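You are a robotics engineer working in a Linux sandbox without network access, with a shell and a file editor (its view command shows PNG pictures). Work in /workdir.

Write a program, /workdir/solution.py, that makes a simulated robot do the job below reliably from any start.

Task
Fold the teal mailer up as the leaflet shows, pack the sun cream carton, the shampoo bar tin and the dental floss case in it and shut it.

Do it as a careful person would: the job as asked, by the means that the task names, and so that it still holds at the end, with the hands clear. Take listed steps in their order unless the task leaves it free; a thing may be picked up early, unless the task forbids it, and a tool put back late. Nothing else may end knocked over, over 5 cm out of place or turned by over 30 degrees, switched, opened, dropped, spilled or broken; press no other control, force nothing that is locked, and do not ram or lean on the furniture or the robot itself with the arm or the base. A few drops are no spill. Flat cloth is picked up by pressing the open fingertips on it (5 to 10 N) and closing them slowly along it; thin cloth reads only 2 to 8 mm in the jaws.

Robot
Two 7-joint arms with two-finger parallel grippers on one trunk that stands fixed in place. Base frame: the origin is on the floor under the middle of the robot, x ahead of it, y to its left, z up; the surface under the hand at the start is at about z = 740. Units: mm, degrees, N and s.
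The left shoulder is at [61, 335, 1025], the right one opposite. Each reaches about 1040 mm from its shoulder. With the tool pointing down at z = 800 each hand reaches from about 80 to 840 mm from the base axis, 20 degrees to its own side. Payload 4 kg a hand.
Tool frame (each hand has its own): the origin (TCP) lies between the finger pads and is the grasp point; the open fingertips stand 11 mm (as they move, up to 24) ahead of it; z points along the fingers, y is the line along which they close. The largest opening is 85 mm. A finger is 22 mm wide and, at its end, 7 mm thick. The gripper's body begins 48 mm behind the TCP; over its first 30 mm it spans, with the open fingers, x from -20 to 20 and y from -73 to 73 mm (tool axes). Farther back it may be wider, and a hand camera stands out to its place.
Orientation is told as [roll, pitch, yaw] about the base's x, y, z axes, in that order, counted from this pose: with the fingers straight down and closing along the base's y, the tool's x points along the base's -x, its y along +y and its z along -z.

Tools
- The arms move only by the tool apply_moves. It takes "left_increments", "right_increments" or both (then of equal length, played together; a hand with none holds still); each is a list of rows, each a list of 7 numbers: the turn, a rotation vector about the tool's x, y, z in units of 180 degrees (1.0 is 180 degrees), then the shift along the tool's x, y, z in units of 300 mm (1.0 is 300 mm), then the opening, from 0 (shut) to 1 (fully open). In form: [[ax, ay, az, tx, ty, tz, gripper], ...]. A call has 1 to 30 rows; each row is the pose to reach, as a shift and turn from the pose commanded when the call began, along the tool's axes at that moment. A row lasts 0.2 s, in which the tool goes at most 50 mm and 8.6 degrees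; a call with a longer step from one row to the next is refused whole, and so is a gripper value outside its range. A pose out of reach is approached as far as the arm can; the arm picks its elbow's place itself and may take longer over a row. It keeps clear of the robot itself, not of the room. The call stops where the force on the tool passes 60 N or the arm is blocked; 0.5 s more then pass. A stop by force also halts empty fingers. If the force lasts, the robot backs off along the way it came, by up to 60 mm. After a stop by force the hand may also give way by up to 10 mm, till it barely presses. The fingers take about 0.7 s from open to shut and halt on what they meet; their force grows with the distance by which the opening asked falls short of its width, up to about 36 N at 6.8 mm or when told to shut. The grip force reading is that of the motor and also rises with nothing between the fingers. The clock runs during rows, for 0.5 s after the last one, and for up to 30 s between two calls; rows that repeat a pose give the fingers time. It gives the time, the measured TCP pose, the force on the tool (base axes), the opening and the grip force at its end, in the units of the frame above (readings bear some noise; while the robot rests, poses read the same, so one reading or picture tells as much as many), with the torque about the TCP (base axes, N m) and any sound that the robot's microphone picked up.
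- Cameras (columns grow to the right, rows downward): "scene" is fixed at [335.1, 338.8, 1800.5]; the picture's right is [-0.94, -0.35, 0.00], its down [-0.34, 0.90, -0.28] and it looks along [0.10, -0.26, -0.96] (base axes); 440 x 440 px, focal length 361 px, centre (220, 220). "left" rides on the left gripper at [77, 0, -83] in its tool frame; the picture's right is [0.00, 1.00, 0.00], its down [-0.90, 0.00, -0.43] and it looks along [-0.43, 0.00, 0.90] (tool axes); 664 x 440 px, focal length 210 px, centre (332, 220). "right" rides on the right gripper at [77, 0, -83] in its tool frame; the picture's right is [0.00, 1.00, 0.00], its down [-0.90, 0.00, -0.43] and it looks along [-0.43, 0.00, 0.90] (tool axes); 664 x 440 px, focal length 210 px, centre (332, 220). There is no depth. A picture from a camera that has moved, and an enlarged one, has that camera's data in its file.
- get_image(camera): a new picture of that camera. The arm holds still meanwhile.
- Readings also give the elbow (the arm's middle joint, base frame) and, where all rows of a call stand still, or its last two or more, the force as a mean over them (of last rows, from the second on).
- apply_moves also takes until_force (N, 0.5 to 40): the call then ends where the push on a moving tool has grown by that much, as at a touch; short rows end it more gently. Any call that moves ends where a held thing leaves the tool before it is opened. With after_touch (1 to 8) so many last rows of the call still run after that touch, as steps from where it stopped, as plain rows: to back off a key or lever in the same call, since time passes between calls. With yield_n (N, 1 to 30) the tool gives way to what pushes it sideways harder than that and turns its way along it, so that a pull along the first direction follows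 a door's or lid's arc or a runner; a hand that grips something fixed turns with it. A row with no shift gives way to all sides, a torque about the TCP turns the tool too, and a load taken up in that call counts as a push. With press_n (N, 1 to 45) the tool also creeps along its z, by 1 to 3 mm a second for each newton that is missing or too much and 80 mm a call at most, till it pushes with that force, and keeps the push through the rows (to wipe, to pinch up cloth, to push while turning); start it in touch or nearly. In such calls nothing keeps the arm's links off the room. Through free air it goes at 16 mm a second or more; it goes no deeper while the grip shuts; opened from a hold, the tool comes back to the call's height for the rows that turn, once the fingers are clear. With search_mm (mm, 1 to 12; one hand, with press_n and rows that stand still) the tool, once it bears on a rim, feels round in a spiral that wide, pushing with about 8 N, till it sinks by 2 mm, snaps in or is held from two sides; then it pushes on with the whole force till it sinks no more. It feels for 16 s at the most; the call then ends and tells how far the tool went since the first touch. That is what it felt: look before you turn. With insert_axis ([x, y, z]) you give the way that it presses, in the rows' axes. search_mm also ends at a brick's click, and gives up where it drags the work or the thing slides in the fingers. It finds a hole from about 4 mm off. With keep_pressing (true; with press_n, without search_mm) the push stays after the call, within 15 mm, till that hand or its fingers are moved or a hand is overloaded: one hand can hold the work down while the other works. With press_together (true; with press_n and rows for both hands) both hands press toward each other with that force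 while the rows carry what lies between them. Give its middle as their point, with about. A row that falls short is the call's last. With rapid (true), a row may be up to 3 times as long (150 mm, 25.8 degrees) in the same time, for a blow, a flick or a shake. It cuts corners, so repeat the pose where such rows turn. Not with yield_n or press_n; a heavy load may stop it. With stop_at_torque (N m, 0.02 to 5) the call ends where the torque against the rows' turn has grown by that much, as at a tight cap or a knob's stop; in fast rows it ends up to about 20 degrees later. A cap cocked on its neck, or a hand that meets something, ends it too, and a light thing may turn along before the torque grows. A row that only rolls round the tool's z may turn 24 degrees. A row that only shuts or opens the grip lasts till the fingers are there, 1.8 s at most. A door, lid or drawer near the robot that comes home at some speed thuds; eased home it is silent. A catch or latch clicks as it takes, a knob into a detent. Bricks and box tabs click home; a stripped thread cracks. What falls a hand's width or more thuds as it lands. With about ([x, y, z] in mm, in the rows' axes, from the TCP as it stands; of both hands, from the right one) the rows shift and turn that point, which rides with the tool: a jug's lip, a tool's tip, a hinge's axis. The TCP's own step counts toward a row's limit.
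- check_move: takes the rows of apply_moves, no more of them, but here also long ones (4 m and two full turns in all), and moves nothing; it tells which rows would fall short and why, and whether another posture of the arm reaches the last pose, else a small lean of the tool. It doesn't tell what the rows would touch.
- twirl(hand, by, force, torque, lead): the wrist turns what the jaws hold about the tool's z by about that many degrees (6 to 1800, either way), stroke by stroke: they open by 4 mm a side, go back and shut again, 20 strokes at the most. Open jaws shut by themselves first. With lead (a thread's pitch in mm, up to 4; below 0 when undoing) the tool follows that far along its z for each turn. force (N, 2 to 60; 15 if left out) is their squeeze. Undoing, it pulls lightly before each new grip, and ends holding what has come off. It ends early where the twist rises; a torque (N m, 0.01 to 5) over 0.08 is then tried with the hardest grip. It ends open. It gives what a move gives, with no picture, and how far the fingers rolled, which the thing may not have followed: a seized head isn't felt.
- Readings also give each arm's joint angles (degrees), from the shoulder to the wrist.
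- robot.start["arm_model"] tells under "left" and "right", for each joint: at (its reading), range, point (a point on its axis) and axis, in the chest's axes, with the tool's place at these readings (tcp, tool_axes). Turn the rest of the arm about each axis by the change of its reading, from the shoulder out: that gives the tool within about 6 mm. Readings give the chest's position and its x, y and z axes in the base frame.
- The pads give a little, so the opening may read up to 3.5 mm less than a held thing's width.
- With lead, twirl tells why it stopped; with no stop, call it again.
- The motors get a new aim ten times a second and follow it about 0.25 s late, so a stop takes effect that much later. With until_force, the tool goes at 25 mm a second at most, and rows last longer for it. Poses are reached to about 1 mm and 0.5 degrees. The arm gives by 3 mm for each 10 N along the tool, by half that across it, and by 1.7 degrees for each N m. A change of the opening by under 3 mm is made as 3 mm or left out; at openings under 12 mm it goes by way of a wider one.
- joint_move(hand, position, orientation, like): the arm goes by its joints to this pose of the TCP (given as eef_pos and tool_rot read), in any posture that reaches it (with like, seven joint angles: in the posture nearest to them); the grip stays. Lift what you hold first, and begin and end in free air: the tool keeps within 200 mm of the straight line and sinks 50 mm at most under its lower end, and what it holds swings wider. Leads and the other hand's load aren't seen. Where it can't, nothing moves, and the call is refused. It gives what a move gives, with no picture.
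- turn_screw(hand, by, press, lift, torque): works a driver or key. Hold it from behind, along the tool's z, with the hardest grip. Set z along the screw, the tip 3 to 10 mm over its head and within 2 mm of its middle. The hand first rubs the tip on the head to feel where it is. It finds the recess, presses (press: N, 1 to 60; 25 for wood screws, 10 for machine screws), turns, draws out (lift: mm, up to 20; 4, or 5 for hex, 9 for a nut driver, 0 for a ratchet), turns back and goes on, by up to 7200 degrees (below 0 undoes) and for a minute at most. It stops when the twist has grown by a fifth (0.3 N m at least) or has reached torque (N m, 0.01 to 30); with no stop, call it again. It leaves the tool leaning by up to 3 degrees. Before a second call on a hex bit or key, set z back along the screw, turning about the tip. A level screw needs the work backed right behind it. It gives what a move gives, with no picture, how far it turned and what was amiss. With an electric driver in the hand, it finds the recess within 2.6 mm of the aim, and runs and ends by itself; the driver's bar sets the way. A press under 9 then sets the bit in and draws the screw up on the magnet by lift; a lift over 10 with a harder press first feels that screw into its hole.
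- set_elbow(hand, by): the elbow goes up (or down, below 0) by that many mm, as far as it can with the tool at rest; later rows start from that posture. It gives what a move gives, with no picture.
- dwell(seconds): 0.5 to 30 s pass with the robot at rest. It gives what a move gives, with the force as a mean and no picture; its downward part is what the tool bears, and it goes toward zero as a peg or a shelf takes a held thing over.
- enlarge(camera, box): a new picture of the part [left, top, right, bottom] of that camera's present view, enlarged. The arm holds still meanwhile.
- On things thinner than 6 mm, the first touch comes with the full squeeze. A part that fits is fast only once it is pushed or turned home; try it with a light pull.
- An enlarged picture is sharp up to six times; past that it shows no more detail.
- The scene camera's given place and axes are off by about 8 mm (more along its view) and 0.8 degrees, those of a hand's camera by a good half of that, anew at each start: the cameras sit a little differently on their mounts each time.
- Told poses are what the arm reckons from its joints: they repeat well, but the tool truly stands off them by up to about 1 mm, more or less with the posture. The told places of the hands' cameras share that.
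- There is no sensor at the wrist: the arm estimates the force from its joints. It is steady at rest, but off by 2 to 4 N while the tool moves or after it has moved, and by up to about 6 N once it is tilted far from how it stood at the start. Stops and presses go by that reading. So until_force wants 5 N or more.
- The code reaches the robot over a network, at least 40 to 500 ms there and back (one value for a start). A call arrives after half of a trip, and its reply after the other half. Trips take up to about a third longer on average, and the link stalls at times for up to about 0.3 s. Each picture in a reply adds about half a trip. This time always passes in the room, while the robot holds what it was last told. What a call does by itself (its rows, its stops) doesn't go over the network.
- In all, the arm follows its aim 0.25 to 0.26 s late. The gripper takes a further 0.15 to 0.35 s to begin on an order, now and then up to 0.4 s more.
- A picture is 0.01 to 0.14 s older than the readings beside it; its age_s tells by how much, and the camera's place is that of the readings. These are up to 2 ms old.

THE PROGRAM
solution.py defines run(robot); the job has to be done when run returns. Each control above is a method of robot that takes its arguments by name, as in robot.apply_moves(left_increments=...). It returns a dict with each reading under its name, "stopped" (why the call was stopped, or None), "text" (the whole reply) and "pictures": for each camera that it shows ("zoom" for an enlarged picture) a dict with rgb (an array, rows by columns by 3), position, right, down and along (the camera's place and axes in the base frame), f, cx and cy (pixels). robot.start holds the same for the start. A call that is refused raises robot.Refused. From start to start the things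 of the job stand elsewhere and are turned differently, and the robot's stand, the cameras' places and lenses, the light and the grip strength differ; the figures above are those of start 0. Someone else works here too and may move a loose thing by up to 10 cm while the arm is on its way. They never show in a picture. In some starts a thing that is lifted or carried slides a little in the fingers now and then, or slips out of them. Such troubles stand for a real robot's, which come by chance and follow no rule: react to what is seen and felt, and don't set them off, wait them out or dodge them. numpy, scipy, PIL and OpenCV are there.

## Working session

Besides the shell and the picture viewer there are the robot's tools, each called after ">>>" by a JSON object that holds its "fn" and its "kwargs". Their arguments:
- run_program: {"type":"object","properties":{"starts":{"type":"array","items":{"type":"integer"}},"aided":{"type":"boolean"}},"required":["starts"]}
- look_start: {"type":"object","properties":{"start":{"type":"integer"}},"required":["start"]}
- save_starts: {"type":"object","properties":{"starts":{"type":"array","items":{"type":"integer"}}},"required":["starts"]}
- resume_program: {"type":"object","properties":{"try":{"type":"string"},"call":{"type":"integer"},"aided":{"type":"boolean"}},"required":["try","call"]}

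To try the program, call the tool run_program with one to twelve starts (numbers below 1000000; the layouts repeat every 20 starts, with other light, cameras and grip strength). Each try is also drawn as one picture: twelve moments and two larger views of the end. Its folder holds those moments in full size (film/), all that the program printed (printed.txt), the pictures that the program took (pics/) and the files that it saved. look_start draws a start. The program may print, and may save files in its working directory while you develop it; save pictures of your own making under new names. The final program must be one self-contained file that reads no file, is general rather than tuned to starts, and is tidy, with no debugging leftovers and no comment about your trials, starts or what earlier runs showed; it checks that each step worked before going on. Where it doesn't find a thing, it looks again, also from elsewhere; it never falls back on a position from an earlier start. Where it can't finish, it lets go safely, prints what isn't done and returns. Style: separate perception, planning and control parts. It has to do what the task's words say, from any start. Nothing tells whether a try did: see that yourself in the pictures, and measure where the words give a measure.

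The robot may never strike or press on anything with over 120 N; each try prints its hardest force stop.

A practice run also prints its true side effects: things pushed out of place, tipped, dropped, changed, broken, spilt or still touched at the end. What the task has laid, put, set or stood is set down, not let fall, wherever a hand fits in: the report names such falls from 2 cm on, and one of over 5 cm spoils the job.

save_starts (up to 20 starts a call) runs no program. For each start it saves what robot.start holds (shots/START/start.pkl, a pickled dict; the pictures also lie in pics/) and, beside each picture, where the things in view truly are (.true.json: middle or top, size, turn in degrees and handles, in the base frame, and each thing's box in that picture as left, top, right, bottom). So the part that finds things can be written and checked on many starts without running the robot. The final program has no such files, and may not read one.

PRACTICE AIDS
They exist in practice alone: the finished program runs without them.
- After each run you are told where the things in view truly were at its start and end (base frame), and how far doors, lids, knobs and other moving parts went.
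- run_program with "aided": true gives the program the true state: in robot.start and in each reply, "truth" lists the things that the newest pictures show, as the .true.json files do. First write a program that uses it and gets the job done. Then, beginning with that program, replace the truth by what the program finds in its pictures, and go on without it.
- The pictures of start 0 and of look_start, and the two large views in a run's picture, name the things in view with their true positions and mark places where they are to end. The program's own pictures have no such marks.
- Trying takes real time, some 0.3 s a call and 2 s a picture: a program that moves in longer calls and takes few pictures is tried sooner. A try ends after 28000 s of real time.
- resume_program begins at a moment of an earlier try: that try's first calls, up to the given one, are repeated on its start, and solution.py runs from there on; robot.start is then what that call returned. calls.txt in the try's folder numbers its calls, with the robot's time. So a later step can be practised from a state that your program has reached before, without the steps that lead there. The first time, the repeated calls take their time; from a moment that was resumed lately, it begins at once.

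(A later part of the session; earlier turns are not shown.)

```bash
cd /workdir/src; wc -l *.py; cat a_geometry.py; cat c_plan.py
```

```text
  189 a_geometry.py
  404 b_perception.py
  450 c_plan.py
  148 d_control.py
  403 e_job.py
 1594 total
"""Fold a flat roll-end mailer, pack three toiletries in it and shut it.

Units are mm, degrees and newtons; poses are 4x4 matrices. The mailer's frame lies on the
table under the middle of its floor panel: u points toward the lid, v to the left, w up.
`side` is +1 for the left and -1 for the right, of the robot and of the mailer alike.

The parts are: geometry and models, perception, planning (hand paths), control, the job.
"""
import re
from collections import namedtuple
from functools import partial

import cv2
import numpy as np
from scipy.spatial import KDTree
from scipy.spatial.transform import Rotation

# ======================================================================================
# Geometry and models
# ======================================================================================

TABLE = 740.0
LEFT, RIGHT = 1, -1
HAND = {LEFT: "left", RIGHT: "right"}
U, V, W = np.eye(3)
TOOL_AT_REST = np.diag([-1.0, 1.0, -1.0])


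def sin(degrees):
    return np.sin(np.radians(degrees))


def cos(degrees):
    return np.cos(np.radians(degrees))


def unit(vector):
    return np.asarray(vector, float) / np.linalg.norm(vector)


def pose(rotation=np.eye(3), position=(0, 0, 0)):
    matrix = np.eye(4)
    matrix[:3, :3], matrix[:3, 3] = rotation, position
    return matrix


def shift(*offset):
    return pose(position=offset)


def turn(axis, degrees, about=(0, 0, 0)):
    """Rotation about a unit axis through a point."""
    x, y, z = axis
    cross = np.array([[0, -z, y], [z, 0, -x], [-y, x, 0]])
    rotation = np.eye(3) + sin(degrees) * cross + (1 - cos(degrees)) * cross @ cross
    return pose(rotation, about - rotation @ about)


def on_table(x, y, yaw):
    return shift(x, y, TABLE) @ turn(W, yaw)


def apply(matrix, points):
    return np.asarray(points, float) @ matrix[:3, :3].T + matrix[:3, 3]


def inverse(matrix):
    return np.linalg.inv(matrix)


def wrap(degrees, period=360.0):
    return (degrees + period / 2) % period - period / 2


# ---- The mailer: panels of 3 mm card, as they lie in the flat blank -------------------

CARD = 3.0
HALF_DEPTH = 66.5    # u of the front and back creases
HALF_WIDTH = 108.5   # v of the side creases
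FRONT_EDGE = 139.3   # -u of the front wall's free edge
LID_CREASE = 138.7
TUCK_CREASE = 268.6
WING_CREASE = 97.3
SIDE_EDGE = 258.7    # v of the inner walls' free edges

Panel = namedtuple("Panel", "parent crease axis outline")


def flap(name, side):
    return HAND[side] + " " + name


def ears(side):
    return [flap("back ear", side), flap("front ear", side)]


def wall(side):
    return [flap("outer wall", side), flap("wall top", side), flap("inner wall", side)]


def _panels():
    def both_sides(half):
        return half + [(u, -v) for u, v in reversed(half)]

    panels = {
        "floor": Panel(None, None, None, both_sides([(-HALF_DEPTH, HALF_WIDTH), (HALF_DEPTH, HALF_WIDTH)])),
        "front": Panel("floor", -HALF_DEPTH * U, V, both_sides([(-FRONT_EDGE, 105), (-HALF_DEPTH, 105)])),
        "back": Panel("floor", HALF_DEPTH * U, -V, both_sides([(HALF_DEPTH, 105), (LID_CREASE, 105)])),
        "lid": Panel("back", LID_CREASE * U, -V, both_sides([(LID_CREASE, 97.3), (TUCK_CREASE, 97.3)])),
        "tuck": Panel("lid", TUCK_CREASE * U, -V,
                      both_sides([(TUCK_CREASE, 92), (319, 92), (331, 83.5), (335.3, 72)])),
    }
    ear = [(71, 105), (137, 105), (133.5, 145), (120.5, 166.8), (71, 166.8)]
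    flaps = {
        "back ear": ("back", 105, ear),
        "front ear": ("front", 105, [(-u, v) for u, v in ear]),
        "outer wall": ("floor", HALF_WIDTH, [(-69.5, HALF_WIDTH), (69.5, HALF_WIDTH), (69.5, 181.4), (-69.5, 181.4)]),
        "wall top": ("outer wall", 181.4, [(-63, 181.4), (63, 181.4), (63, 188.6), (-63, 188.6)]),
        "inner wall": ("wall top", 188.6, [(-63, 188.6), (63, 188.6), (60, SIDE_EDGE), (-60, SIDE_EDGE)]),
        "wing": ("lid", WING_CREASE, [(141, WING_CREASE), (262.5, WING_CREASE), (239.3, 160.3), (197, 160.3),
                                      (177, 149), (162, 135), (148, 116)]),
    }
    for side in HAND:
        for name, (parent, crease, outline) in flaps.items():
            panels[flap(name, side)] = Panel(flap(parent, side) if parent in flaps else parent,
                                             side * crease * V, side * U, [(u, side * v) for u, v in outline])
    return panels


PANELS = _panels()


def folded(angles):
    """Where each panel goes, in the mailer's frame, with its creases bent by these angles."""
    places = {}
    for name, panel in PANELS.items():
        place = places.get(panel.parent, np.eye(4))
        if angles.get(name):
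            place = place @ turn(panel.axis, angles[name], panel.crease + CARD / 2 * W)
        places[name] = place
    return places


def frame_of(state):
    """A thing's frame. A state is a dict: x, y, yaw and, for the mailer, its crease angles."""
    return on_table(state["x"], state["y"], state["yaw"])


def distance(one, other):
    """How far two states are apart, with a turn counted as the shift that it makes 100 mm out."""
    return np.linalg.norm([one["x"] - other["x"], one["y"] - other["y"], 100 * np.radians(wrap(one["yaw"] - other["yaw"]))])


def frame_between(start, end, share):
    return on_table(*(start[name] + share * (end[name] - start[name]) for name in ("x", "y", "yaw")))


# ---- The robot ------------------------------------------------------------------------

OPEN = 85.0
HALF_FINGER = 11.0
PALM = 48.0     # from the TCP back to the palm
WRIST = 310.0   # from the TCP back to the wrist
SHOULDER = {LEFT: (61, 335, 1025), RIGHT: (61, -335, 1025)}


def tip_reach(gap):
    """How far the fingertips stand ahead of the TCP at this opening."""
    return np.sqrt(57.15 ** 2 - (gap / 2 - 5.2) ** 2) - 32.9


def chain(joints, count=4):
    """Balls (x, y, z, radius) strung along a line of balls."""
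    joints = np.array(joints, float)
    return np.vstack([np.linspace(a, b, count) for a, b in zip(joints, joints[1:])])


def gripper_balls(tool, gap):
    """Balls (x, y, z, radius) that cover a hand."""
    half, tip = gap / 2, tip_reach(gap)
    balls = [chain([(0, 0, -80, 36), (0, 0, -160, 47), (0, 0, -WRIST, 47)], 5),
             chain([(50, 0, -100, 18), (82, 0, -100, 18)], 2), chain([(58, -28, -155, 24), (58, 28, -155, 24)], 3)]
    for s in (1, -1):
        balls.append(chain([(0, s * (half + 3.5), tip - 8, 11), (0, s * (half + 6), tip - 35, 12),
                            (0, s * (half + 22), tip - 50, 17), (0, s * (56 + gap / 7), -65 - gap / 3.2, 17)]))
        balls.append(chain([(0, s * (half + 6), tip - 40, 17), (0, s * 13, -62, 18)]))
    balls = np.vstack(balls)
    balls[:, :3] = apply(tool, balls[:, :3])
    return balls


# ======================================================================================
# Planning: the hands' strokes, in the mailer's frame unless told otherwise
# ======================================================================================

Way = namedtuple("Way", "tool gap")   # the TCP's pose and the opening (None keeps it)
# paths: {side: waypoints}; step: mm a row at most; settle: rows to stand still at the end
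Stroke = namedtuple("Stroke", "paths step settle")


def stroke(side, path, step=30.0, settle=0):
    return Stroke({side: path}, step, settle)


def together(left, right, step=30.0, settle=0):
    return Stroke({LEFT: left, RIGHT: right}, step, settle)


def difference(start, end):
    """Shift and rotation vector (degrees) from one pose to another, in the first one's axes."""
    change = inverse(start) @ end
    return change[:3, 3], Rotation.from_matrix(change[:3, :3]).as_rotvec(degrees=True)


def between(start, end, share):
    offset, spin = difference(start.tool, end.tool)
    change = pose(Rotation.from_rotvec(spin * share, degrees=True).as_matrix(), offset * share)
    return Way(start.tool @ change, start.gap + (end.gap - start.gap) * share)


def moved(matrix, way):
    return Way(matrix @ way.tool, way.gap)


def raised(way, height):
    return moved(shift(0, 0, height), way)


def backed(way, distance):
    return Way(way.tool @ shift(0, 0, -distance), way.gap)


def opened(way, gap):
    return Way(way.tool, gap)


def pointing(along, camera):
    """Tool axes with the fingers along one direction and the camera toward another."""
    z = unit(along)
    x = unit(camera - z * (camera @ z))
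    return np.column_stack([x, np.cross(z, x), z])


def slanting(toward, degrees):
    """A direction that leans this far from straight down."""
    return unit(toward) * sin(degrees) - W * cos(degrees)


def heading(degrees):
    return np.array([cos(degrees), sin(degrees), 0])


def from_side(side, elevation):
    """The direction of fingers that come in from this side."""
    return slanting(-side * V, 90 - elevation)


def at(point, axes, gap):
    """The waypoint that has the TCP at a point."""
    return Way(pose(axes, point), gap)


def tips_at(point, axes, gap):
    """The waypoint that has a point midway between the fingertips."""
    return backed(at(point, axes, gap), tip_reach(gap))


def edge_at(point, axes, gap):
    """The waypoint that has the fingertips' corner away from the camera at a point."""
    return tips_at(HALF_FINGER * axes[:, 0] + point, axes, gap)


# ---- Where to look from (base frame) --------------------------------------------------

def lookout(x, y, height, toward, lean):
    """A waypoint above the table, with the fingers leaning toward the camera's heading."""
    axes = pointing(slanting(heading(toward), lean), slanting(heading(toward), lean + 90))
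    return at([x, y, TABLE + height], axes, OPEN)


HOME = {LEFT: lookout(450, 480, 260, -90, 45), RIGHT: lookout(450, -130, 260, 90, 45)}
HOME_POSTURE = {LEFT: [-68, 46, -48, 78, -7, 88, 116], RIGHT: [-43, 33, -59, 108, -22, 48, 95]}
SURVEY = {LEFT: [lookout(500, 270, 310, -150, 12), lookout(430, 190, 310, 20, 0)],
          RIGHT: [lookout(450, 70, 300, 150, 12), lookout(420, 60, 300, -20, 0)]}
ITEM_LOOKOUTS = [lookout(480, -230, 300, 90, 0), lookout(560, -60, 300, 150, 0), lookout(380, -330, 300, 30, 0)]


def beside(side, box):
    """Where an idle hand waits, with the mailer in view."""
    return lookout(np.clip(box["x"], 420, 480), np.clip(box["y"], 100, 310) + side * 250, 240, -side * 90, 50)


# ---- The front wall: its edge is slid out over the table's edge and lifted from below ---

NEAREST_EDGE = 194.0   # a finger that dips below the table any nearer would meet the robot's stand
LIFT_POINT = np.array([-FRONT_EDGE, -40, 0])


def overhanging_edge(table_edge):
    """The x at which the blank's front edge is wanted."""
    return max(NEAREST_EDGE + 2, table_edge - 26)


def dragged(box, table_edge):
    """The blank's state once it overhangs the table squarely."""
    return {**box, "x": overhanging_edge(table_edge) + FRONT_EDGE, "y": box["y"] + 55 * sin(box["yaw"]), "yaw": 0.0}


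def plan_drag(box, goal):
    """Push the flat blank along by the edges of its side panels (base frame)."""
    travel = {side: apply(frame_of(box), side * 215 * V)[0] - goal["x"] for side in HAND}

    def finger(side, elevation, share, u, w):
        behind = 1 if 0.87 * travel[side] + 0.13 * travel[-side] > 0 else -1
        way = edge_at([behind * u, side * 220, w], pointing(from_side(side, elevation), -side * V), 0)
        return moved(frame_between(box, goal, share), way)

    def wrist_room(side, elevation):
        return min(280, np.linalg.norm(apply(finger(side, elevation, 0, 85, 0).tool, -WRIST * W) - SHOULDER[side]))

    elevations = {side: max((76, 38), key=lambda elevation: wrist_room(side, elevation)) for side in HAND}

    def both(keys, step, settle=0):
        return Stroke({side: [finger(side, elevations[side], *key) for key in keys] for side in HAND}, step, settle)

    return [both([(0, 85, 80)], 45), both([(0, 85, 10)], 30), both([(0, 85, 0)], 4),
            both([(share, 68, 0) for share in np.linspace(0, 1, 11)], 12, settle=2),
            both([(1, 80, 4), (1, 80, 120)], 30)]


def pinning(height):
    """The left hand's place for pinning the floor down."""
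    return tips_at([45, -30, height], pointing(slanting([-1, -0.8, 0], 45), W), 0)


def plan_front(table_u):
    """Strokes that get ready, fold the front wall over and let it spring back."""
    def finger(u, w, lean=12):
        u = min(u, table_u - 3) if w < 2 else u
        return edge_at([u, LIFT_POINT[1], w], pointing(slanting(U, lean), -U), 0)

    def on_wall(angle):
        u, _, w = apply(folded({"front": angle})["front"], (-HALF_DEPTH - 52) * U)
        return finger(u, w, 0)

    lift = [(-143, 8), (-138, -20), (-130, -20), (-129, -8), (-128, 0), (-127, 2), (-122, 10), (-115, 20),
            (-105, 28), (-92, 35)]
    ready = [together([pinning(110), pinning(40)], [finger(-148, 130), finger(-148, 60)], 45),
             stroke(LEFT, [pinning(13)])]
    fold = [stroke(RIGHT, [finger(u, w) for u, w in lift], settle=1),
            stroke(RIGHT, [on_wall(angle) for angle in (90, 100, 110, 120, 130, 140, 148)], settle=2)]
    leave = [stroke(RIGHT, [on_wall(angle) for angle in range(148, 79, -10)] + [finger(-100, 55, 0), finger(-100, 150, 0)]),
             stroke(LEFT, [pinning(110)])]
    return ready, fold, leave


# ---- Holding the mailer by its front wall ---------------------------------------------

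FRONT_HINGE = np.array([-HALF_DEPTH, 0, CARD / 2])


def front_grasp(side):
    return at([-HALF_DEPTH, side * 48, 58], pointing(from_side(side, 68), -side * V), 51)


def tipping(side, degrees, pivot):
    """Tips this side of the mailer up, about a line `pivot` mm to the other side."""
    return turn(side * U, degrees, -side * pivot * V)


# ---- The back wall: tipping the blank frees a lid wing, by which the lid is swung over --

def plan_back(grasp, box):
    """Strokes that take the wing, fold the back wall over and let go; the right hand has `grasp`."""
    def holder(tip=0.0, give=0.0):
        return moved(tipping(LEFT, tip, 263) @ turn(V, -give, FRONT_HINGE), grasp)

    def on_wing(back, lid, wing=0.0, tip=0.0, gap=0.0):
        floor = tipping(LEFT, tip, 263) @ turn(V, 0.44 * tip, FRONT_HINGE)
        panel = folded({"back": back, "lid": lid, "left wing": wing})["left wing"]
        return moved(floor @ panel, at([213, 148, CARD / 2], pointing(-V, U), gap))

    def swing(keys, settle):
        return together([on_wing(back, lid, wing, tip) for back, lid, wing, tip, _ in keys],
                        [holder(tip, give) for _, _, _, tip, give in keys], settle=settle)

    # keys: angles of the back wall, lid and wing, the blank's tip and the front wall's give
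    phases = [[(40 * k, 8 * min(1, 3 * k), 10 * k, 18 * (1 - k), 0) for k in np.linspace(0, 1, 7)[1:]],
              [(back, 8 * (90 - back) / 50, 10 * (90 - back) / 50, 0, 0) for back in range(50, 91, 10)],
              [(back, 0.9 * (90 - back), 0, 0, (back - 90) / 4) for back in range(100, 131, 10)],
              [(back, 0.9 * (90 - back), 0, 0, 10) for back in (138, 145)]]
    begun = box.get("back", 0) + box.get("lid", 0) > 15
    tip = 0 if begun else 18
    wing = on_wing(box["back"], box["lid"], gap=60) if begun else on_wing(0, 0, tip=tip, gap=60)
    take = [stroke(LEFT, [raised(backed(wing, 70), 60)], 45), stroke(RIGHT, [holder(tip)], 10, settle=1),
            stroke(LEFT, [backed(wing, 70), wing])]
    fold = [swing(keys, 1) for keys in (phases[1:] if begun else phases)]
    last = on_wing(85, -25, gap=60)
    leave = [swing([(back, -25 - 0.41 * (back - 85), 0, 0, 0) for back in range(145, 84, -10)], 1),
             stroke(LEFT, [last], settle=2), stroke(LEFT, [backed(last, 80)])]
    return take, fold, leave


# ---- Ears and wings: one finger sweeps the flap round, then both crease it --------------

def plan_ear(side, end):
    """Fold in an ear of the back wall (end +1) or of the front wall (end -1)."""
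    def finger(inward, v, gap):
        axes = pointing(from_side(side, np.interp(v, [140, 150, 190], [15, 20, 30])), W)
        return tips_at([end * (HALF_DEPTH - inward + gap / 2), side * v, 40], axes, gap)

    def path(*points):
        return [finger(*point) for point in points]

    return [stroke(side, path((-48, 200, 85), (-48, 148, 85)), 45),
            stroke(side, path((-15, 148, 85), (15, 146, 85), (34, 131, 85), (44, 107, 85), (40, 84, 85), (33, 67, 70)), 15),
            stroke(side, path((24, 60, 36), (18, 60, 19.4)), 5, settle=3),
            stroke(side, path((24, 60, 36)), settle=2),
            stroke(side, path((33, 70, 70), (42, 86, 85), (46, 107, 85), (46, 190, 85)), 15)]


def plan_wing(side):
    lid = folded({"back": 89, "lid": -18})["lid"]
    axes = pointing([-sin(15), -side * cos(15), 0], U)

    def path(*points):
        return [moved(lid, tips_at([LID_CREASE + 62, side * (WING_CREASE + out), CARD / 2 + inward - gap / 2], axes, gap))
                for inward, out, gap in points]

    sweep = [(-10, 52, 85), (22, 48, 85), (42, 32, 85), (50, 4, 85)]
    return [stroke(side, path((-40, 120, 85), (-40, 52, 85)), 45),
            stroke(side, path(*sweep, (44, -21, 85), (35, -38, 70)), 15),
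            stroke(side, path((24, -43, 36), (12.7, -45, 14.2)), 5, settle=3),
            stroke(side, path((48, -43, 55), (48, 7, 57), (48, 85, 85)), 15)]


def plan_tuck(side):
    """Strokes that take the tuck flap by its end, and fold it over and let go."""
    def on_tuck(angle, gap=0.0):
        panel = folded({"back": 89, "lid": -22, "tuck": angle})["tuck"]
        return moved(panel, at([TUCK_CREASE + 45, side * 74, CARD / 2], pointing([-sin(35), -side * cos(35), 0], U), gap))

    take = [stroke(side, [backed(on_tuck(0, 60), 90), on_tuck(0, 60)], 45)]
    fold = [stroke(side, [on_tuck(angle) for angle in range(8, 113, 8)], settle=2),
            stroke(side, [on_tuck(angle) for angle in np.linspace(112, 60, 7)[1:]]),
            stroke(side, [on_tuck(60, 30)], settle=1), stroke(side, [backed(on_tuck(60, 30), 90)])]
    return take, fold


# ---- The side walls -------------------------------------------------------------------

WALL_U = -8.0   # where along a side wall the fingers work


def wall_finger(side, v, w, elevation, gap=0.0):
    """The waypoint that has the finger nearer to the floor's middle at v, w."""
    point = [WALL_U, side * (v + gap / 2 * sin(elevation)), w - gap / 2 * cos(elevation)]
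    return tips_at(point, pointing(from_side(side, elevation), U), gap)


def is_bent(side, box):
    """Whether a side panel has lost its stiffness at the wall's top."""
    return bool(sum(box.get(crease, 0) for crease in wall(side)[1:]) > 22)


def under_wall(side, angle, bent, gap=0.0):
    """The lower finger under a side panel that stands at this angle; a bent one is taken near its foot."""
    reach, elevation = 58 if bent else 123, max(25, angle - 40)
    v = HALF_WIDTH + reach * cos(angle) + 6 * sin(angle) - gap * sin(elevation)
    w = CARD / 2 + reach * sin(angle) - 6 * cos(angle) + gap * cos(elevation)
    return wall_finger(side, v, w, elevation, gap)


def raising(side, bent, gap=0.0):
    return [under_wall(side, angle, bent, gap) for angle in (35, 50, 65, 78, 90)]


def plan_crease_wall(side, grasp, bent):
    """The holding hand tips the mailer so that the fingers get under its side panel, which they raise and lower."""
    tip, height, elevation = (tipping(side, 10, 110), 45, 20) if side == LEFT else (tipping(side, 14, 263), 58, 25)
    under = [(270, height), (215, height)] + [(165, 0.7 * height)] * bent
    return [stroke(side, [wall_finger(side, 280, 130, 25), wall_finger(side, 295, 75, 25)], 45),
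            stroke(-side, [moved(tip, grasp)], 10),
            stroke(side, [wall_finger(side, v, w, elevation) for v, w in under]),
            stroke(-side, [grasp], 10),
            stroke(side, raising(side, bent), 15),
            stroke(side, raising(side, bent)[-2::-1] + [wall_finger(side, 290, 80, 25), wall_finger(side, 290, 170, 30)])]


def plan_steady_ears(side):
    """Strokes that draw the back wall upright by its ear and keep both ears down by their corners, and that let go."""
    def on_ear(back, height, v=107):
        u, _, w = apply(folded({"back": back})["back"], [HALF_DEPTH + 67, 0, 41.5])
        return tips_at([u - 28, side * v, w + height], pointing(-W, -side * V), 49)

    press = [(66, 0), (72, -1), (78, -1), (83, -1), (88.5, -1)]
    return ([stroke(side, [on_ear(66, 90), on_ear(66, 8)], 45),
             stroke(side, [on_ear(*key) for key in press], 5, settle=2)],
            [stroke(side, [on_ear(88.5, -1, 103)], 2), stroke(side, [on_ear(88.5, 90, 103)])])


def plan_roll(side, bent):
    """Strokes that raise the creased wall, and that roll it in.

    The outer finger keeps it upright while the other one turns the inner wall over and down.
    """
    def path(*points):
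        return [wall_finger(side, *point) for point in points]

    gap = 60 * bent
    take = [] if bent else path((88, 120, 55, 20), (74, 112, 60, 55))
    erect = [stroke(side, path((290, 170 + gap, 30, gap), (280, 70 + gap, 25, gap)) + [under_wall(side, 30, bent, gap)], 45),
             stroke(side, raising(side, bent, gap), 15),
             stroke(side, take, 10)]
    roll = [stroke(side, path((62, 95, 66, 64), (57, 79, 70, 61), (58, 64, 75, 56), (63, 52, 80, 49)), 6),
            stroke(side, path((74.5, 36, 85, 38), (74.5, 10, 85, 38)), 6),
            stroke(side, path((86, 8.5, 87, 25)), 5, settle=2)]
    return erect, roll


def astride(side, height, gap):
    """The fingers on both sides of a rolled wall, with the palm this far above its top."""
    return at([WALL_U, side * 105, 76 + height - PALM], pointing(-W, U), gap)


def plan_seat_tabs(side):
    """Strokes that hold the tabs loosely over their slots, where the palm pushes them to, and strokes that leave."""
    loose = 3 * CARD
    hold = [stroke(side, [astride(side, 3, 0)], 4, settle=4)]
    hold += [stroke(side, [astride(side, 3, gap)], settle=2) for gap in (16, loose)]
    return hold, astride(side, -22, loose), [stroke(side, [astride(side, 3, 42)], settle=3),
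                                             stroke(side, [astride(side, 95, 42)])]


# ---- Packing --------------------------------------------------------------------------

PACKING_PLACE = {"x": 420.0, "y": 200.0, "yaw": 0.0}
PLACES = {TIN: (-23, 27), FLOSS: (31, 27), CARTON: (4, -38)}   # u, v on the mailer's floor
PACKING_LEAN = 8.0    # keeps the wrist off the lid
CARRY_HEIGHT = 32.0   # clears the other things
OVER_WALL = 92.0


def item_grasp(centre, floor, camera, width, spare):
    """Fingers `spare` mm wider than a thing, their tips just above what it lies on."""
    axes = pointing(slanting(-heading(camera), PACKING_LEAN), heading(camera))
    return opened(tips_at([*centre, floor + 5], axes, width), width + spare)


def above(seen, camera, box):
    """A waypoint (base frame) that has the camera right over a thing, and clears the mailer's lid."""
    x, y = seen.centre - 77 * heading(camera)[:2]
    near_mailer = np.linalg.norm(seen.centre - [box["x"], box["y"]]) < 280
    return lookout(x, y, 280 if near_mailer else 170, camera, 0)


def over_mailer(box, aside=0.0):
    """A waypoint (base frame) that shows the inside of the mailer."""
    return lookout(box["x"] - 15, box["y"] - 60 + aside, 280, 90, 15)


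def clearance(ways, obstacles):
    """The least room between the hand, at any of these waypoints, and these points."""
    balls = np.vstack([gripper_balls(*way) for way in ways])
    return np.min(KDTree(obstacles).query(balls[:, :3])[0] - balls[:, 3])


def route(start, goal, obstacles):
    """A path (base frame) that clears these points: straight, round them by the right, or over them."""
    def aside(way):
        return moved(shift(0, min(0, obstacles[:, 1].min() - 150 - way.tool[1, 3]), 0), way)

    def aloft(way):
        return raised(way, max(0, obstacles[:, 2].max() + 50 - way.tool[2, 3]))

    def room(path):
        ways = [between(a, b, k / 12) for a, b in zip([start, *path], path) for k in range(1, 13)
                if not np.allclose(a.tool, b.tool)]
        return min(15, clearance([opened(way, OPEN) for way in ways[:-1] or [goal]], obstacles))

    return max([goal], [aside(start), aside(goal), goal], [aloft(start), aloft(goal), goal], key=room)


def choose_grasp(item, seen, obstacles):
    """The camera's heading and the width to grasp at which the hand best clears these points."""
    length, width, _ = seen.size
    if item.round and length == width:
        options = [(camera, width) for camera in range(0, 171, 15)]
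    else:
        options = [(seen.heading, width)] + [(seen.heading + 90, length)] * (length < 60)
    options = [(wrap(camera - 90, 180) + 90, across) for camera, across in options]

    def merit(option):
        room = clearance([item_grasp(seen.centre, TABLE + seen.floor, *option, 20)], obstacles)
        return min(room, 4) + 0.3 * option[1] - 0.02 * abs(option[0] - 120)

    return max(options, key=merit)


def plan_place(item, width):
    """Waypoints of a held thing: outside the mailer, above its place, and set down there."""
    u, v = PLACES[item]
    down = opened(item_grasp((u, v), CARD - 0.5, 180, width, 0), 0)
    outside = [moved(shift(0, out - v, height), down) for out, height in ((-260, CARRY_HEIGHT + BOARD), (-190, OVER_WALL))]
    return outside, raised(down, OVER_WALL), down


# ---- Shutting: the left hand closes the lid from behind, the right one guides the tuck in -

def on_lid(angle, slack=0.0, press=0.0, short=0.0):
    """One finger behind the back wall and the other on the lid."""
    upper = apply(folded({"back": 90, "lid": angle})["lid"], [LID_CREASE + 55, 0, press])
    span = upper - [68 + slack, 0, 45]
    gap, dive = min(np.linalg.norm(span), 84), max(10, np.degrees(np.arctan2(-span[0], span[2])))
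    across = np.array([-sin(dive), 0, cos(dive)])
    return backed(tips_at(upper - across * gap / 2, pointing(slanting(-U, 90 - dive), -V), gap), short)


def plan_shut():
    """Strokes that shut the lid, and that leave."""
    def guide(u, w):
        return edge_at([u, 0, w], pointing(slanting(U, 75), W), 60)

    def on_tuck(angle):
        u, _, w = apply(folded({"back": 90, "lid": 54, "tuck": angle})["tuck"], (TUCK_CREASE + 50) * U)
        return guide(u, w)

    shut = [together([raised(on_lid(-24, short=90), 80), on_lid(-24, short=90), on_lid(-24, short=15)],
                     [guide(-150, 130), guide(-130, 50), guide(-80, 40)], 45),
            stroke(RIGHT, [guide(-73.7, 40)], 5)]
    shut += [stroke(LEFT, [on_lid(angle, slack=3)], 8) for angle in (-10, 10, 25, 40, 54)]
    shut += [stroke(LEFT, [on_lid(55)], settle=1), stroke(RIGHT, [guide(-135, 50), guide(-135, 150), on_tuck(45)])]
    shut += [stroke(RIGHT, [on_tuck(angle)], 8) for angle in (70, 90, 110)]
    shut += [together([on_lid(angle)], [guide(u, w)], step) for angle, u, w, step
             in ((58, -55, 85, 5), (63, -56, 84, 3), (69, -62, 83, 3))]
    shut += [stroke(RIGHT, [guide(-110, 90), guide(-130, 130)]),
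             stroke(LEFT, [on_lid(80, slack=2), on_lid(90, slack=2)], 5),
             stroke(LEFT, [on_lid(90, slack=2, press=5)], 3, settle=3)]
    return shut, [stroke(LEFT, [on_lid(90, slack=2, short=100)], 20)]
```

```bash
cd /workdir/src; cat d_control.py e_job.py
```

```text
# ======================================================================================
# Control
# ======================================================================================

class Mishap(Exception):
    """A step did not go as planned."""


class Arms:
    """Moves the two hands through waypoints."""

    ROWS_PER_CALL = 30
    TURN_PER_ROW = 8.0

    def __init__(self, robot):
        self.robot = robot
        self.reading = robot.start
        self.clicks = 0
        self.loaded = set()   # the hands that have something between their fingers
        self.aim = {side: Way(self.tool(side), min(OPEN, self.width(side))) for side in HAND}

    def read(self, side, name):
        return np.array(self.reading[f"{HAND[side]}_{name}"], float)

    def tool(self, side):
        rotation = Rotation.from_euler("xyz", self.read(side, "tool_rot"), degrees=True).as_matrix()
        return pose(rotation @ TOOL_AT_REST, self.read(side, "eef_pos"))

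    def width(self, side):
        return float(self.read(side, "width"))

    def twisted(self, side):
        """Whether the arm has got into a posture that leaves its joints little room."""
        joints = self.read(side, "joint angles")
        return joints[5] < -15 or abs(joints[4]) > 100 or abs(joints[2]) > 100

    def picture(self, side):
        return self.robot.get_image(camera=HAND[side])["pictures"][HAND[side]]

    def _note(self, reply):
        self.reading = reply
        self.clicks += str(reply.get("heard", "")).count("click")

    def resync(self, side):
        """Take the measured pose as the commanded one."""
        self.aim[side] = Way(self.tool(side), self.aim[side].gap)

    def wait(self, seconds):
        self._note(self.robot.dwell(seconds=seconds))

    def jump(self, side, way, like):
        """Go by the joints, through free air, into a posture near the given one."""
        rpy = Rotation.from_matrix(way.tool[:3, :3] @ TOOL_AT_REST).as_euler("xyz", degrees=True)
        self._note(self.robot.joint_move(hand=HAND[side], position=way.tool[:3, 3].tolist(),
                                         orientation=rpy.tolist(), like=list(like)))
        self.resync(side)

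    def _rows(self, paths, step):
        """Cut paths of equally many waypoints into rows that are short enough to play."""
        rows, last = [], {side: self.aim[side] for side in paths}
        for ways in zip(*paths.values()):
            goals = {side: opened(way, last[side].gap if way.gap is None else way.gap) for side, way in zip(paths, ways)}
            count = 1
            for side, goal in goals.items():
                offset, spin = difference(last[side].tool, goal.tool)
                count = max(count, np.linalg.norm(offset) / step, np.linalg.norm(spin) / self.TURN_PER_ROW)
            count = int(np.ceil(count))
            rows += [{side: between(last[side], goals[side], (k + 1) / count) for side in paths} for k in range(count)]
            last = goals
        return rows

    def _send(self, rows, **options):
        """One call; tells why it was stopped, if it was."""
        increments = {}
        for side in rows[0]:
            steps = [(*difference(self.aim[side].tool, row[side].tool), row[side].gap) for row in rows]
            increments[f"{HAND[side]}_increments"] = [
                [*(spin / 180).tolist(), *(offset / 300).tolist(), float(np.clip(gap / OPEN, 0, 1))]
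                for offset, spin, gap in steps]
        self._note(self.robot.apply_moves(**increments, **options))
        self.aim.update(rows[-1])
        for side in rows[0]:
            offset, spin = difference(self.aim[side].tool, self.tool(side))
            yielding = 0.7 * np.linalg.norm(self.read(side, "wrist_force"))
            if self.reading["stopped"] or np.linalg.norm(offset) > 4 + yielding or np.linalg.norm(spin) > 4 + yielding:
                self.resync(side)
        return self.reading["stopped"]

    def _follow(self, paths, step, settle, **options):
        rows = self._rows(paths, step)
        rows += rows[-1:] * settle
        while rows:
            batch, rows = rows[:self.ROWS_PER_CALL], rows[self.ROWS_PER_CALL:]
            stopped = self._send(batch, **options)
            if stopped:
                harmless = "left the tool" in stopped and not any(HAND[side] + " hand" in stopped for side in self.loaded)
                if not harmless:
                    raise Mishap(stopped)
                rows = batch[int(re.search(r"row (\d+)", stopped).group(1)):] + rows
            rows = self._rows({side: [row[side] for row in rows] for side in paths}, 49.0)

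    def play(self, strokes, frame=np.eye(4), **options):
        """Play strokes that are given in this frame."""
        for paths, step, settle in strokes:
            self._follow({side: [moved(frame, way) for way in path] for side, path in paths.items()},
                         step, settle, **options)
            for side in set(paths) - self.loaded:
                self._check_empty(side)

    def _check_empty(self, side):
        if self.width(side) > self.aim[side].gap + 18:
            self.wait(0.7)
        if self.width(side) > self.aim[side].gap + 18:
            raise Mishap(f"something is caught in the {HAND[side]} fingers")

    def go(self, side, way):
        self.play([stroke(side, [way], 45)])

    def grip(self, side, width):
        """Shut the fingers on something this wide; tells whether they have it."""
        self.loaded.add(side)
        self.play([stroke(side, [opened(self.aim[side], 0)], settle=2)])
        if not self.has(side, width):
            self.loaded.discard(side)
        return side in self.loaded

    def has(self, side, width):
        return max(1.5, width - 5) < self.width(side) < width + 4

    def let_go(self, side, gap):
        self.loaded.discard(side)
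        self.play([stroke(side, [opened(self.aim[side], gap)], settle=2)])

    def push(self, side, way, newtons, step):
        """Go toward a waypoint until the force has grown by so much; tells whether it did."""
        try:
            self.play([stroke(side, [way], step)], until_force=newtons)
        except Mishap:
            return True
        return False

    def press_down(self, side, newtons):
        """Press straight down, and keep pressing until this hand is moved."""
        down = self.aim[side].tool[:3, :3].T @ -W
        self._send([{side: self.aim[side]}] * 6, press_n=newtons, keep_pressing=True, insert_axis=down.tolist())
        self.resync(side)


# ======================================================================================
# The job
# ======================================================================================

class Job:
    """The steps in the leaflet's order. Each one looks at what it did and tells whether it worked."""

    TRIES = 6
    WELL_SEEN = 0.45   # the support that a fit of the mailer needs

    def __init__(self, robot):
        self.robot = robot
        self.arms = Arms(robot)
        self.eyes = Eyes(self.arms)
        self.box = {}          # the mailer's state, as last seen
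        self.holder = None     # the hand that holds its front wall
        self.table_edge = None
        self.items = {}        # the last sighting of each thing
        self.clicks_before = {}   # how many clicks had been heard when each side wall was begun

    def steps(self):
        """Each step's name, its method and the creases that it bends."""
        steps = [("find the mailer", self.survey, []),
                 ("fold up the front wall", self.fold_front, ["front"]),
                 ("fold up the back wall", self.fold_back, ["back", "lid"])]
        steps += [(f"fold in the {HAND[side]} ears", partial(self.fold_ears, side), ears(side)) for side in (LEFT, RIGHT)]
        for side in (RIGHT, LEFT):
            steps += [(f"crease the {HAND[side]} wall", partial(self.crease_wall, side), wall(side)),
                      (f"lock the {HAND[side]} wall", partial(self.lock_wall, side), wall(side))]
        steps += [("slide the mailer over for packing", self.make_ready, [])]
        steps += [(f"pack the {item.name}", partial(self.pack, item), []) for item in PLACES]
        steps += [("fold the tuck flap", self.fold_tuck, ["tuck"])]
        steps += [(f"fold in the {HAND[side]} wing", partial(self.fold_wing, side), [flap("wing", side)])
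                  for side in (RIGHT, LEFT)]
        return steps + [("shut the lid", self.shut, ["lid", "tuck"])]

    def run(self):
        steps = self.steps()
        while steps and self.attempt(*steps[0]):
            steps.pop(0)
        if steps:
            self.back_off()
            print("Not done:", ", ".join(name for name, _, _ in steps))
        else:
            print("The mailer is folded, packed and shut.")

    def attempt(self, name, step, creases):
        for again in range(self.TRIES):
            try:
                if again and self.box:
                    self.back_off()
                    self.look({crease: self.box.get(crease, 0) for crease in creases})
                if step():
                    return True
                print(f"Could not {name}: it does not look right")
            except Exception as trouble:   # a mishap, a refused call or a picture that no model fits
                print(f"Could not {name}: {trouble}")
        return False

    # ---- Looking ----------------------------------------------------------------------

    def look_around(self):
        """Views of the table's middle from all sides."""
        views = []
        for side in HAND:
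            for way in [*SURVEY[side], HOME[side]]:
                self.arms.go(side, way)
                views.append(self.eyes.view(side))
        return views

    def survey(self):
        """Find the flat mailer and the table's edge, and calibrate the cameras on the mailer."""
        for side in HAND:
            self.arms.jump(side, HOME[side], HOME_POSTURE[side])
        views = self.look_around()
        box, _ = find_mailer({}, views)
        if not box:
            return False
        box, mounts = calibrate(box, views)
        self.table_edge = find_table_edge(views, box["y"])
        if support(box, views) > 0.75 and self.table_edge:
            self.box, self.eyes.mounts = box, mounts
        return bool(self.box)

    def free_hands(self):
        return [side for side in HAND if side not in self.arms.loaded]

    def park(self, box=None):
        """Take the hands that hold nothing aside."""
        ways = {side: beside(side, box or self.box) for side in self.free_hands()}
        for side, way in ways.items():
            if not np.allclose(way.tool, self.arms.aim[side].tool, atol=[0.1, 0.1, 0.1, 25]):
                self.arms.go(side, way)
                self.arms.resync(side)
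            if self.arms.twisted(side):
                self.arms.jump(side, way, HOME_POSTURE[side])

    def look(self, expected=None):
        """Update the mailer's state, given the angles that some creases are now expected to have."""
        expected = expected or {}
        guess = {**self.box, **expected}
        self.park()
        views = [self.eyes.view(side) for side in self.free_hands()]
        box, share = fit_mailer(guess, views, expected)
        if share < self.WELL_SEEN:
            box, share = find_mailer(guess, views, expected)
        if share < self.WELL_SEEN and not self.arms.loaded:
            box, share = find_mailer(guess, self.look_around(), [*expected, "back", "lid"])
        if share < self.WELL_SEEN:
            raise Mishap("the mailer is not where or as it should be")
        self.box = {**box, **ear_angles(box, views)}
        return self.box

    # ---- Handling the mailer ----------------------------------------------------------

    def play(self, strokes, **options):
        self.arms.play(strokes, frame_of(self.box), **options)

    def grasp(self):
        """The holding hand's waypoint in the mailer's frame."""
        return moved(inverse(frame_of(self.box)), self.arms.aim[self.holder])

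    def hold(self, side):
        if self.holder == side:
            return
        if self.holder:
            self.release()
            self.look()
        self.play([stroke(side, [backed(front_grasp(side), 90), front_grasp(side)], 45)])
        if not self.arms.grip(side, CARD):
            raise Mishap("the fingers missed the front wall")
        self.holder, self.box["front"] = side, 90

    def release(self):
        side, self.holder = self.holder, None
        self.arms.let_go(side, 42)
        self.arms.go(side, backed(self.arms.aim[side], 90))

    def carry(self, side, x, y, yaw=0.0):
        """Slide the mailer to a place, and keep hold of it."""
        self.hold(side)
        grasp, goal = self.grasp(), {"x": x, "y": y, "yaw": yaw}
        self.park(goal)
        shares = np.linspace(0, 1, 2 + int(abs(yaw - self.box["yaw"]) / 15))[1:]
        path = [moved(frame_between(self.box, goal, share), grasp) for share in shares]
        self.arms.play([stroke(side, path, 20, settle=1)])
        self.box.update(goal)
        self.look()

    def set_down(self, side):
        """Lower what a hand holds until it rests on something."""
        if side == self.holder:
            self.arms.push(side, moved(frame_of(self.box), opened(front_grasp(side), None)), 8, 5)
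        elif side in self.arms.loaded and self.arms.width(side) > 3 * CARD and self.arms.read(side, "finger_force") > 10:
            self.arms.push(side, raised(self.arms.aim[side], 4 - self.height(side)), 8, 4)

    def back_off(self):
        """Set down what is held, open the hands a little and draw them back and up, the holding one last."""
        for side in sorted(HAND, key=lambda side: side == self.holder):
            self.arms.resync(side)
            if self.height(side) > 220:
                continue
            try:
                self.set_down(side)
                self.arms.let_go(side, min(OPEN, self.arms.width(side) + 20))
                self.arms.go(side, backed(self.arms.aim[side], 70))
                self.arms.go(side, raised(self.arms.aim[side], max(0, 240 - self.height(side))))
            except (Mishap, self.robot.Refused) as trouble:
                print(f"The {HAND[side]} hand is not clear: {trouble}")
        self.holder = None
        self.arms.loaded.clear()

    def height(self, side):
        return self.arms.aim[side].tool[2, 3] - TABLE

    # ---- Folding ----------------------------------------------------------------------

    def overhangs(self):
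        x, wanted = apply(frame_of(self.box), LIFT_POINT)[0], overhanging_edge(self.table_edge)
        return x > NEAREST_EDGE and abs(x - wanted) < (self.table_edge - wanted) / 3 and abs(self.box["yaw"]) < 4

    def fold_front(self):
        self.look()
        for _ in range(4):
            if not self.overhangs():
                goal = dragged(self.box, self.table_edge)
                self.arms.play(plan_drag(self.box, goal))
                self.box = goal
                self.look()
        overhang = self.table_edge - apply(frame_of(self.box), LIFT_POINT)[0]
        if not 6 < overhang < 45:
            raise Mishap("the blank does not overhang the table")
        ready, fold, leave = plan_front(overhang - FRONT_EDGE)
        self.play(ready)
        self.arms.press_down(LEFT, 32)
        self.play(fold)
        self.arms.wait(5)
        self.play(leave)
        return self.look({"front": 80})["front"] > 65

    def fold_back(self):
        self.carry(RIGHT, max(375, self.table_edge + 145), 260, 12)
        take, fold, leave = plan_back(self.grasp(), self.box)
        self.play(take)
        if not self.arms.grip(LEFT, CARD):
            raise Mishap("the fingers missed the wing")
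        self.play(fold)
        self.arms.wait(5)
        self.arms.loaded.discard(LEFT)
        self.play(leave)
        return self.look({"back": 68, "lid": -20})["back"] > 55

    def fold_ears(self, side):
        """Fold in the ears that stand out, as even a little of that would jam the side wall."""
        def standing_out():
            return [end for end, ear in zip((1, -1), ears(side)) if self.box.get(ear, 0) < 81]

        if standing_out():
            if side == RIGHT:
                self.carry(self.holder or LEFT, 440, 300)
            self.hold(-side)
            for end in standing_out():
                self.play(plan_ear(side, end))
            self.look(dict.fromkeys(ears(side), 85))
        return not standing_out()

    def crease_wall(self, side):
        outer, top, inner = wall(side)
        if self.box.get(outer, 0) < 25:
            if side == LEFT:
                self.carry(RIGHT, 440, 240)
            if not self.fold_ears(side):
                raise Mishap("an ear stands out")
            self.hold(-side)
            self.play(plan_crease_wall(side, self.grasp(), is_bent(side, self.box)))
            self.look({outer: 40, top: self.box.get(top, 0), inner: self.box.get(inner, 0)})
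        return self.box[outer] >= 25

    def roll_wall(self, side):
        erect, roll = plan_roll(side, is_bent(side, self.box))
        hold, home, leave = plan_seat_tabs(side)
        self.play(erect)
        self.play(roll, until_force=30)
        self.play(hold)
        self.arms.push(side, moved(frame_of(self.box), home), 28, 1.5)
        self.play(leave)

    def lock_wall(self, side):
        """Roll a wall in until both its tabs have clicked. For the first wall the left hand steadies its neighbours."""
        self.clicks_before.setdefault(side, self.arms.clicks)
        if not self.crease_wall(side):
            raise Mishap("it lies flat")
        self.hold(RIGHT)
        if side == LEFT:
            self.roll_wall(side)
        else:
            press, let_go = plan_steady_ears(LEFT)
            self.play(press)
            self.release()
            self.roll_wall(side)
            self.play(let_go)
        clicked = self.arms.clicks - self.clicks_before[side] >= 2
        expected = {**dict.fromkeys(wall(side), 90), "back": 88} if clicked else dict.fromkeys(wall(side), 55)
        return self.look(expected)[wall(side)[0]] > 80 and clicked

    def fold_tuck(self):
        self.look()
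        self.hold(LEFT)
        take, fold = plan_tuck(RIGHT)
        self.play(take)
        if not self.arms.grip(RIGHT, CARD):
            raise Mishap("the fingers missed the tuck flap")
        self.arms.loaded.discard(RIGHT)
        self.play(fold)
        return self.look({"tuck": 57})["tuck"] > 40

    def fold_wing(self, side):
        self.hold(-side)
        self.play(plan_wing(side))
        self.release()   # a wing's angle shows only from the other side
        return self.look({flap("wing", side): 88})[flap("wing", side)] > 75

    def shut(self):
        if self.box["lid"] < 0:
            self.carry(RIGHT, 450, 140, 90)
            self.release()
            self.look()
        shut, leave = plan_shut()
        self.play(shut)
        self.arms.wait(5)
        self.play(leave)
        return self.look({"lid": 90, "tuck": 90, "left wing": 90, "right wing": 90})["lid"] > 84

    # ---- Packing ----------------------------------------------------------------------

    def make_ready(self):
        """Have the mailer stand free where the right hand reaches into it."""
        if self.holder or distance(self.box, PACKING_PLACE) > 25:
            self.carry(self.holder or LEFT, **PACKING_PLACE)
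            self.release()
            self.look()
        return distance(self.box, PACKING_PLACE) <= 25

    def obstacles(self):
        return MAILER.border_points(MAILER.places(self.box))

    def travel(self, goal, step=45.0):
        """Take the right hand to a waypoint (base frame), clear of the mailer."""
        self.arms.play([stroke(RIGHT, route(self.arms.aim[RIGHT], goal, self.obstacles()), step)])

    def sight_items(self):
        """Note every thing that the right hand sees on the table, and tell which these are."""
        view, found = self.eyes.view(RIGHT), set()
        for item in PLACES:
            for seen in sight_item(item, view):
                if seen.misfit < 0.38 and self.table_edge < seen.centre[0] < 800 and abs(seen.centre[1]) < 600:
                    self.items[item] = seen
                    found.add(item)
                    break
        return found

    def find(self, item):
        """Look for a thing from one place after another."""
        for way in [*ITEM_LOOKOUTS, over_mailer(self.box), over_mailer(self.box, 70)]:
            self.travel(way)
            if item in self.sight_items():
                return
        raise Mishap("it is nowhere to be seen")

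    def choose_grasp(self, item):
        others = [outline_points(seen) for other, seen in self.items.items() if other != item]
        return choose_grasp(item, self.items[item], np.vstack([self.obstacles(), *others]))

    def locate(self, item):
        """Sight a thing from right above it or, where that shows only glare, from nearby."""
        if item not in self.items:
            self.find(item)
        for _ in range(4):
            before = self.items[item]
            way = above(before, self.choose_grasp(item)[0], self.box)
            for aside in (0, 70):
                self.travel(moved(shift(0, -aside, 0), way))
                if item in self.sight_items():
                    break
            else:
                self.find(item)
            if np.linalg.norm(self.items[item].centre - before.centre) < 15:
                break
        return self.items[item]

    def pick(self, item):
        """Take a thing, once a last look from close by shows it still there; tells its width in the fingers."""
        for _ in range(3):
            seen = self.locate(item)
            camera, width = self.choose_grasp(item)
            way = item_grasp(seen.centre, TABLE + seen.floor, camera, width, 20)
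            self.travel(opened(raised(way, 100), OPEN), 40)
            if item in self.sight_items() and np.linalg.norm(self.items[item].centre - seen.centre) < 10:
                break
        self.arms.play([stroke(RIGHT, [raised(way, seen.size[2] + 8)], settle=1)])
        if self.arms.push(RIGHT, way, 12, 5) or not self.arms.grip(RIGHT, width):
            raise Mishap("the fingers missed it")
        self.arms.play([stroke(RIGHT, [opened(raised(way, OVER_WALL if self.at_mailer(item) else CARRY_HEIGHT), 0)], 20)])
        return width

    def at_mailer(self, item):
        u, v, _ = apply(inverse(frame_of(self.box)), [*self.items[item].centre, TABLE])
        return abs(u) < 160 and v > -190

    def follow_mailer(self):
        """Look at the mailer, but keep its old place unless it has clearly been moved."""
        before = self.box
        if distance(self.look(), before) < 8:
            self.box = before

    def pack(self, item):
        if not self.make_ready():
            raise Mishap("the mailer is out of reach")
        width = self.pick(item)
        outside, over, down = plan_place(item, width)
        if not self.at_mailer(item):
            self.travel(moved(frame_of(self.box), outside[0]), 30)
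            self.follow_mailer()
            self.play([stroke(RIGHT, outside[1:])])
        self.play([stroke(RIGHT, [over])])
        self.arms.push(RIGHT, moved(frame_of(self.box), down), 10, 5)
        if not self.arms.has(RIGHT, width):
            raise Mishap("it slipped out of the fingers")
        if self.height(RIGHT) > down.tool[2, 3] + 25:
            self.play([stroke(RIGHT, [raised(over, 25), raised(outside[1], 25), raised(outside[0], 25)])])
            raise Mishap("something is in its way")
        self.arms.let_go(RIGHT, width + 10)
        self.play([stroke(RIGHT, [opened(raised(down, 200), None)], 40)])
        centre = apply(frame_of(self.box), [*PLACES[item], 0])[:2]
        self.items[item] = Sighting(centre, self.box["yaw"], self.items[item].size, CARD, 0)
        self.arms.go(RIGHT, over_mailer(self.box))
        return covers_card(self.items[item], self.eyes.view(RIGHT))


def run(robot):
    Job(robot).run()
```

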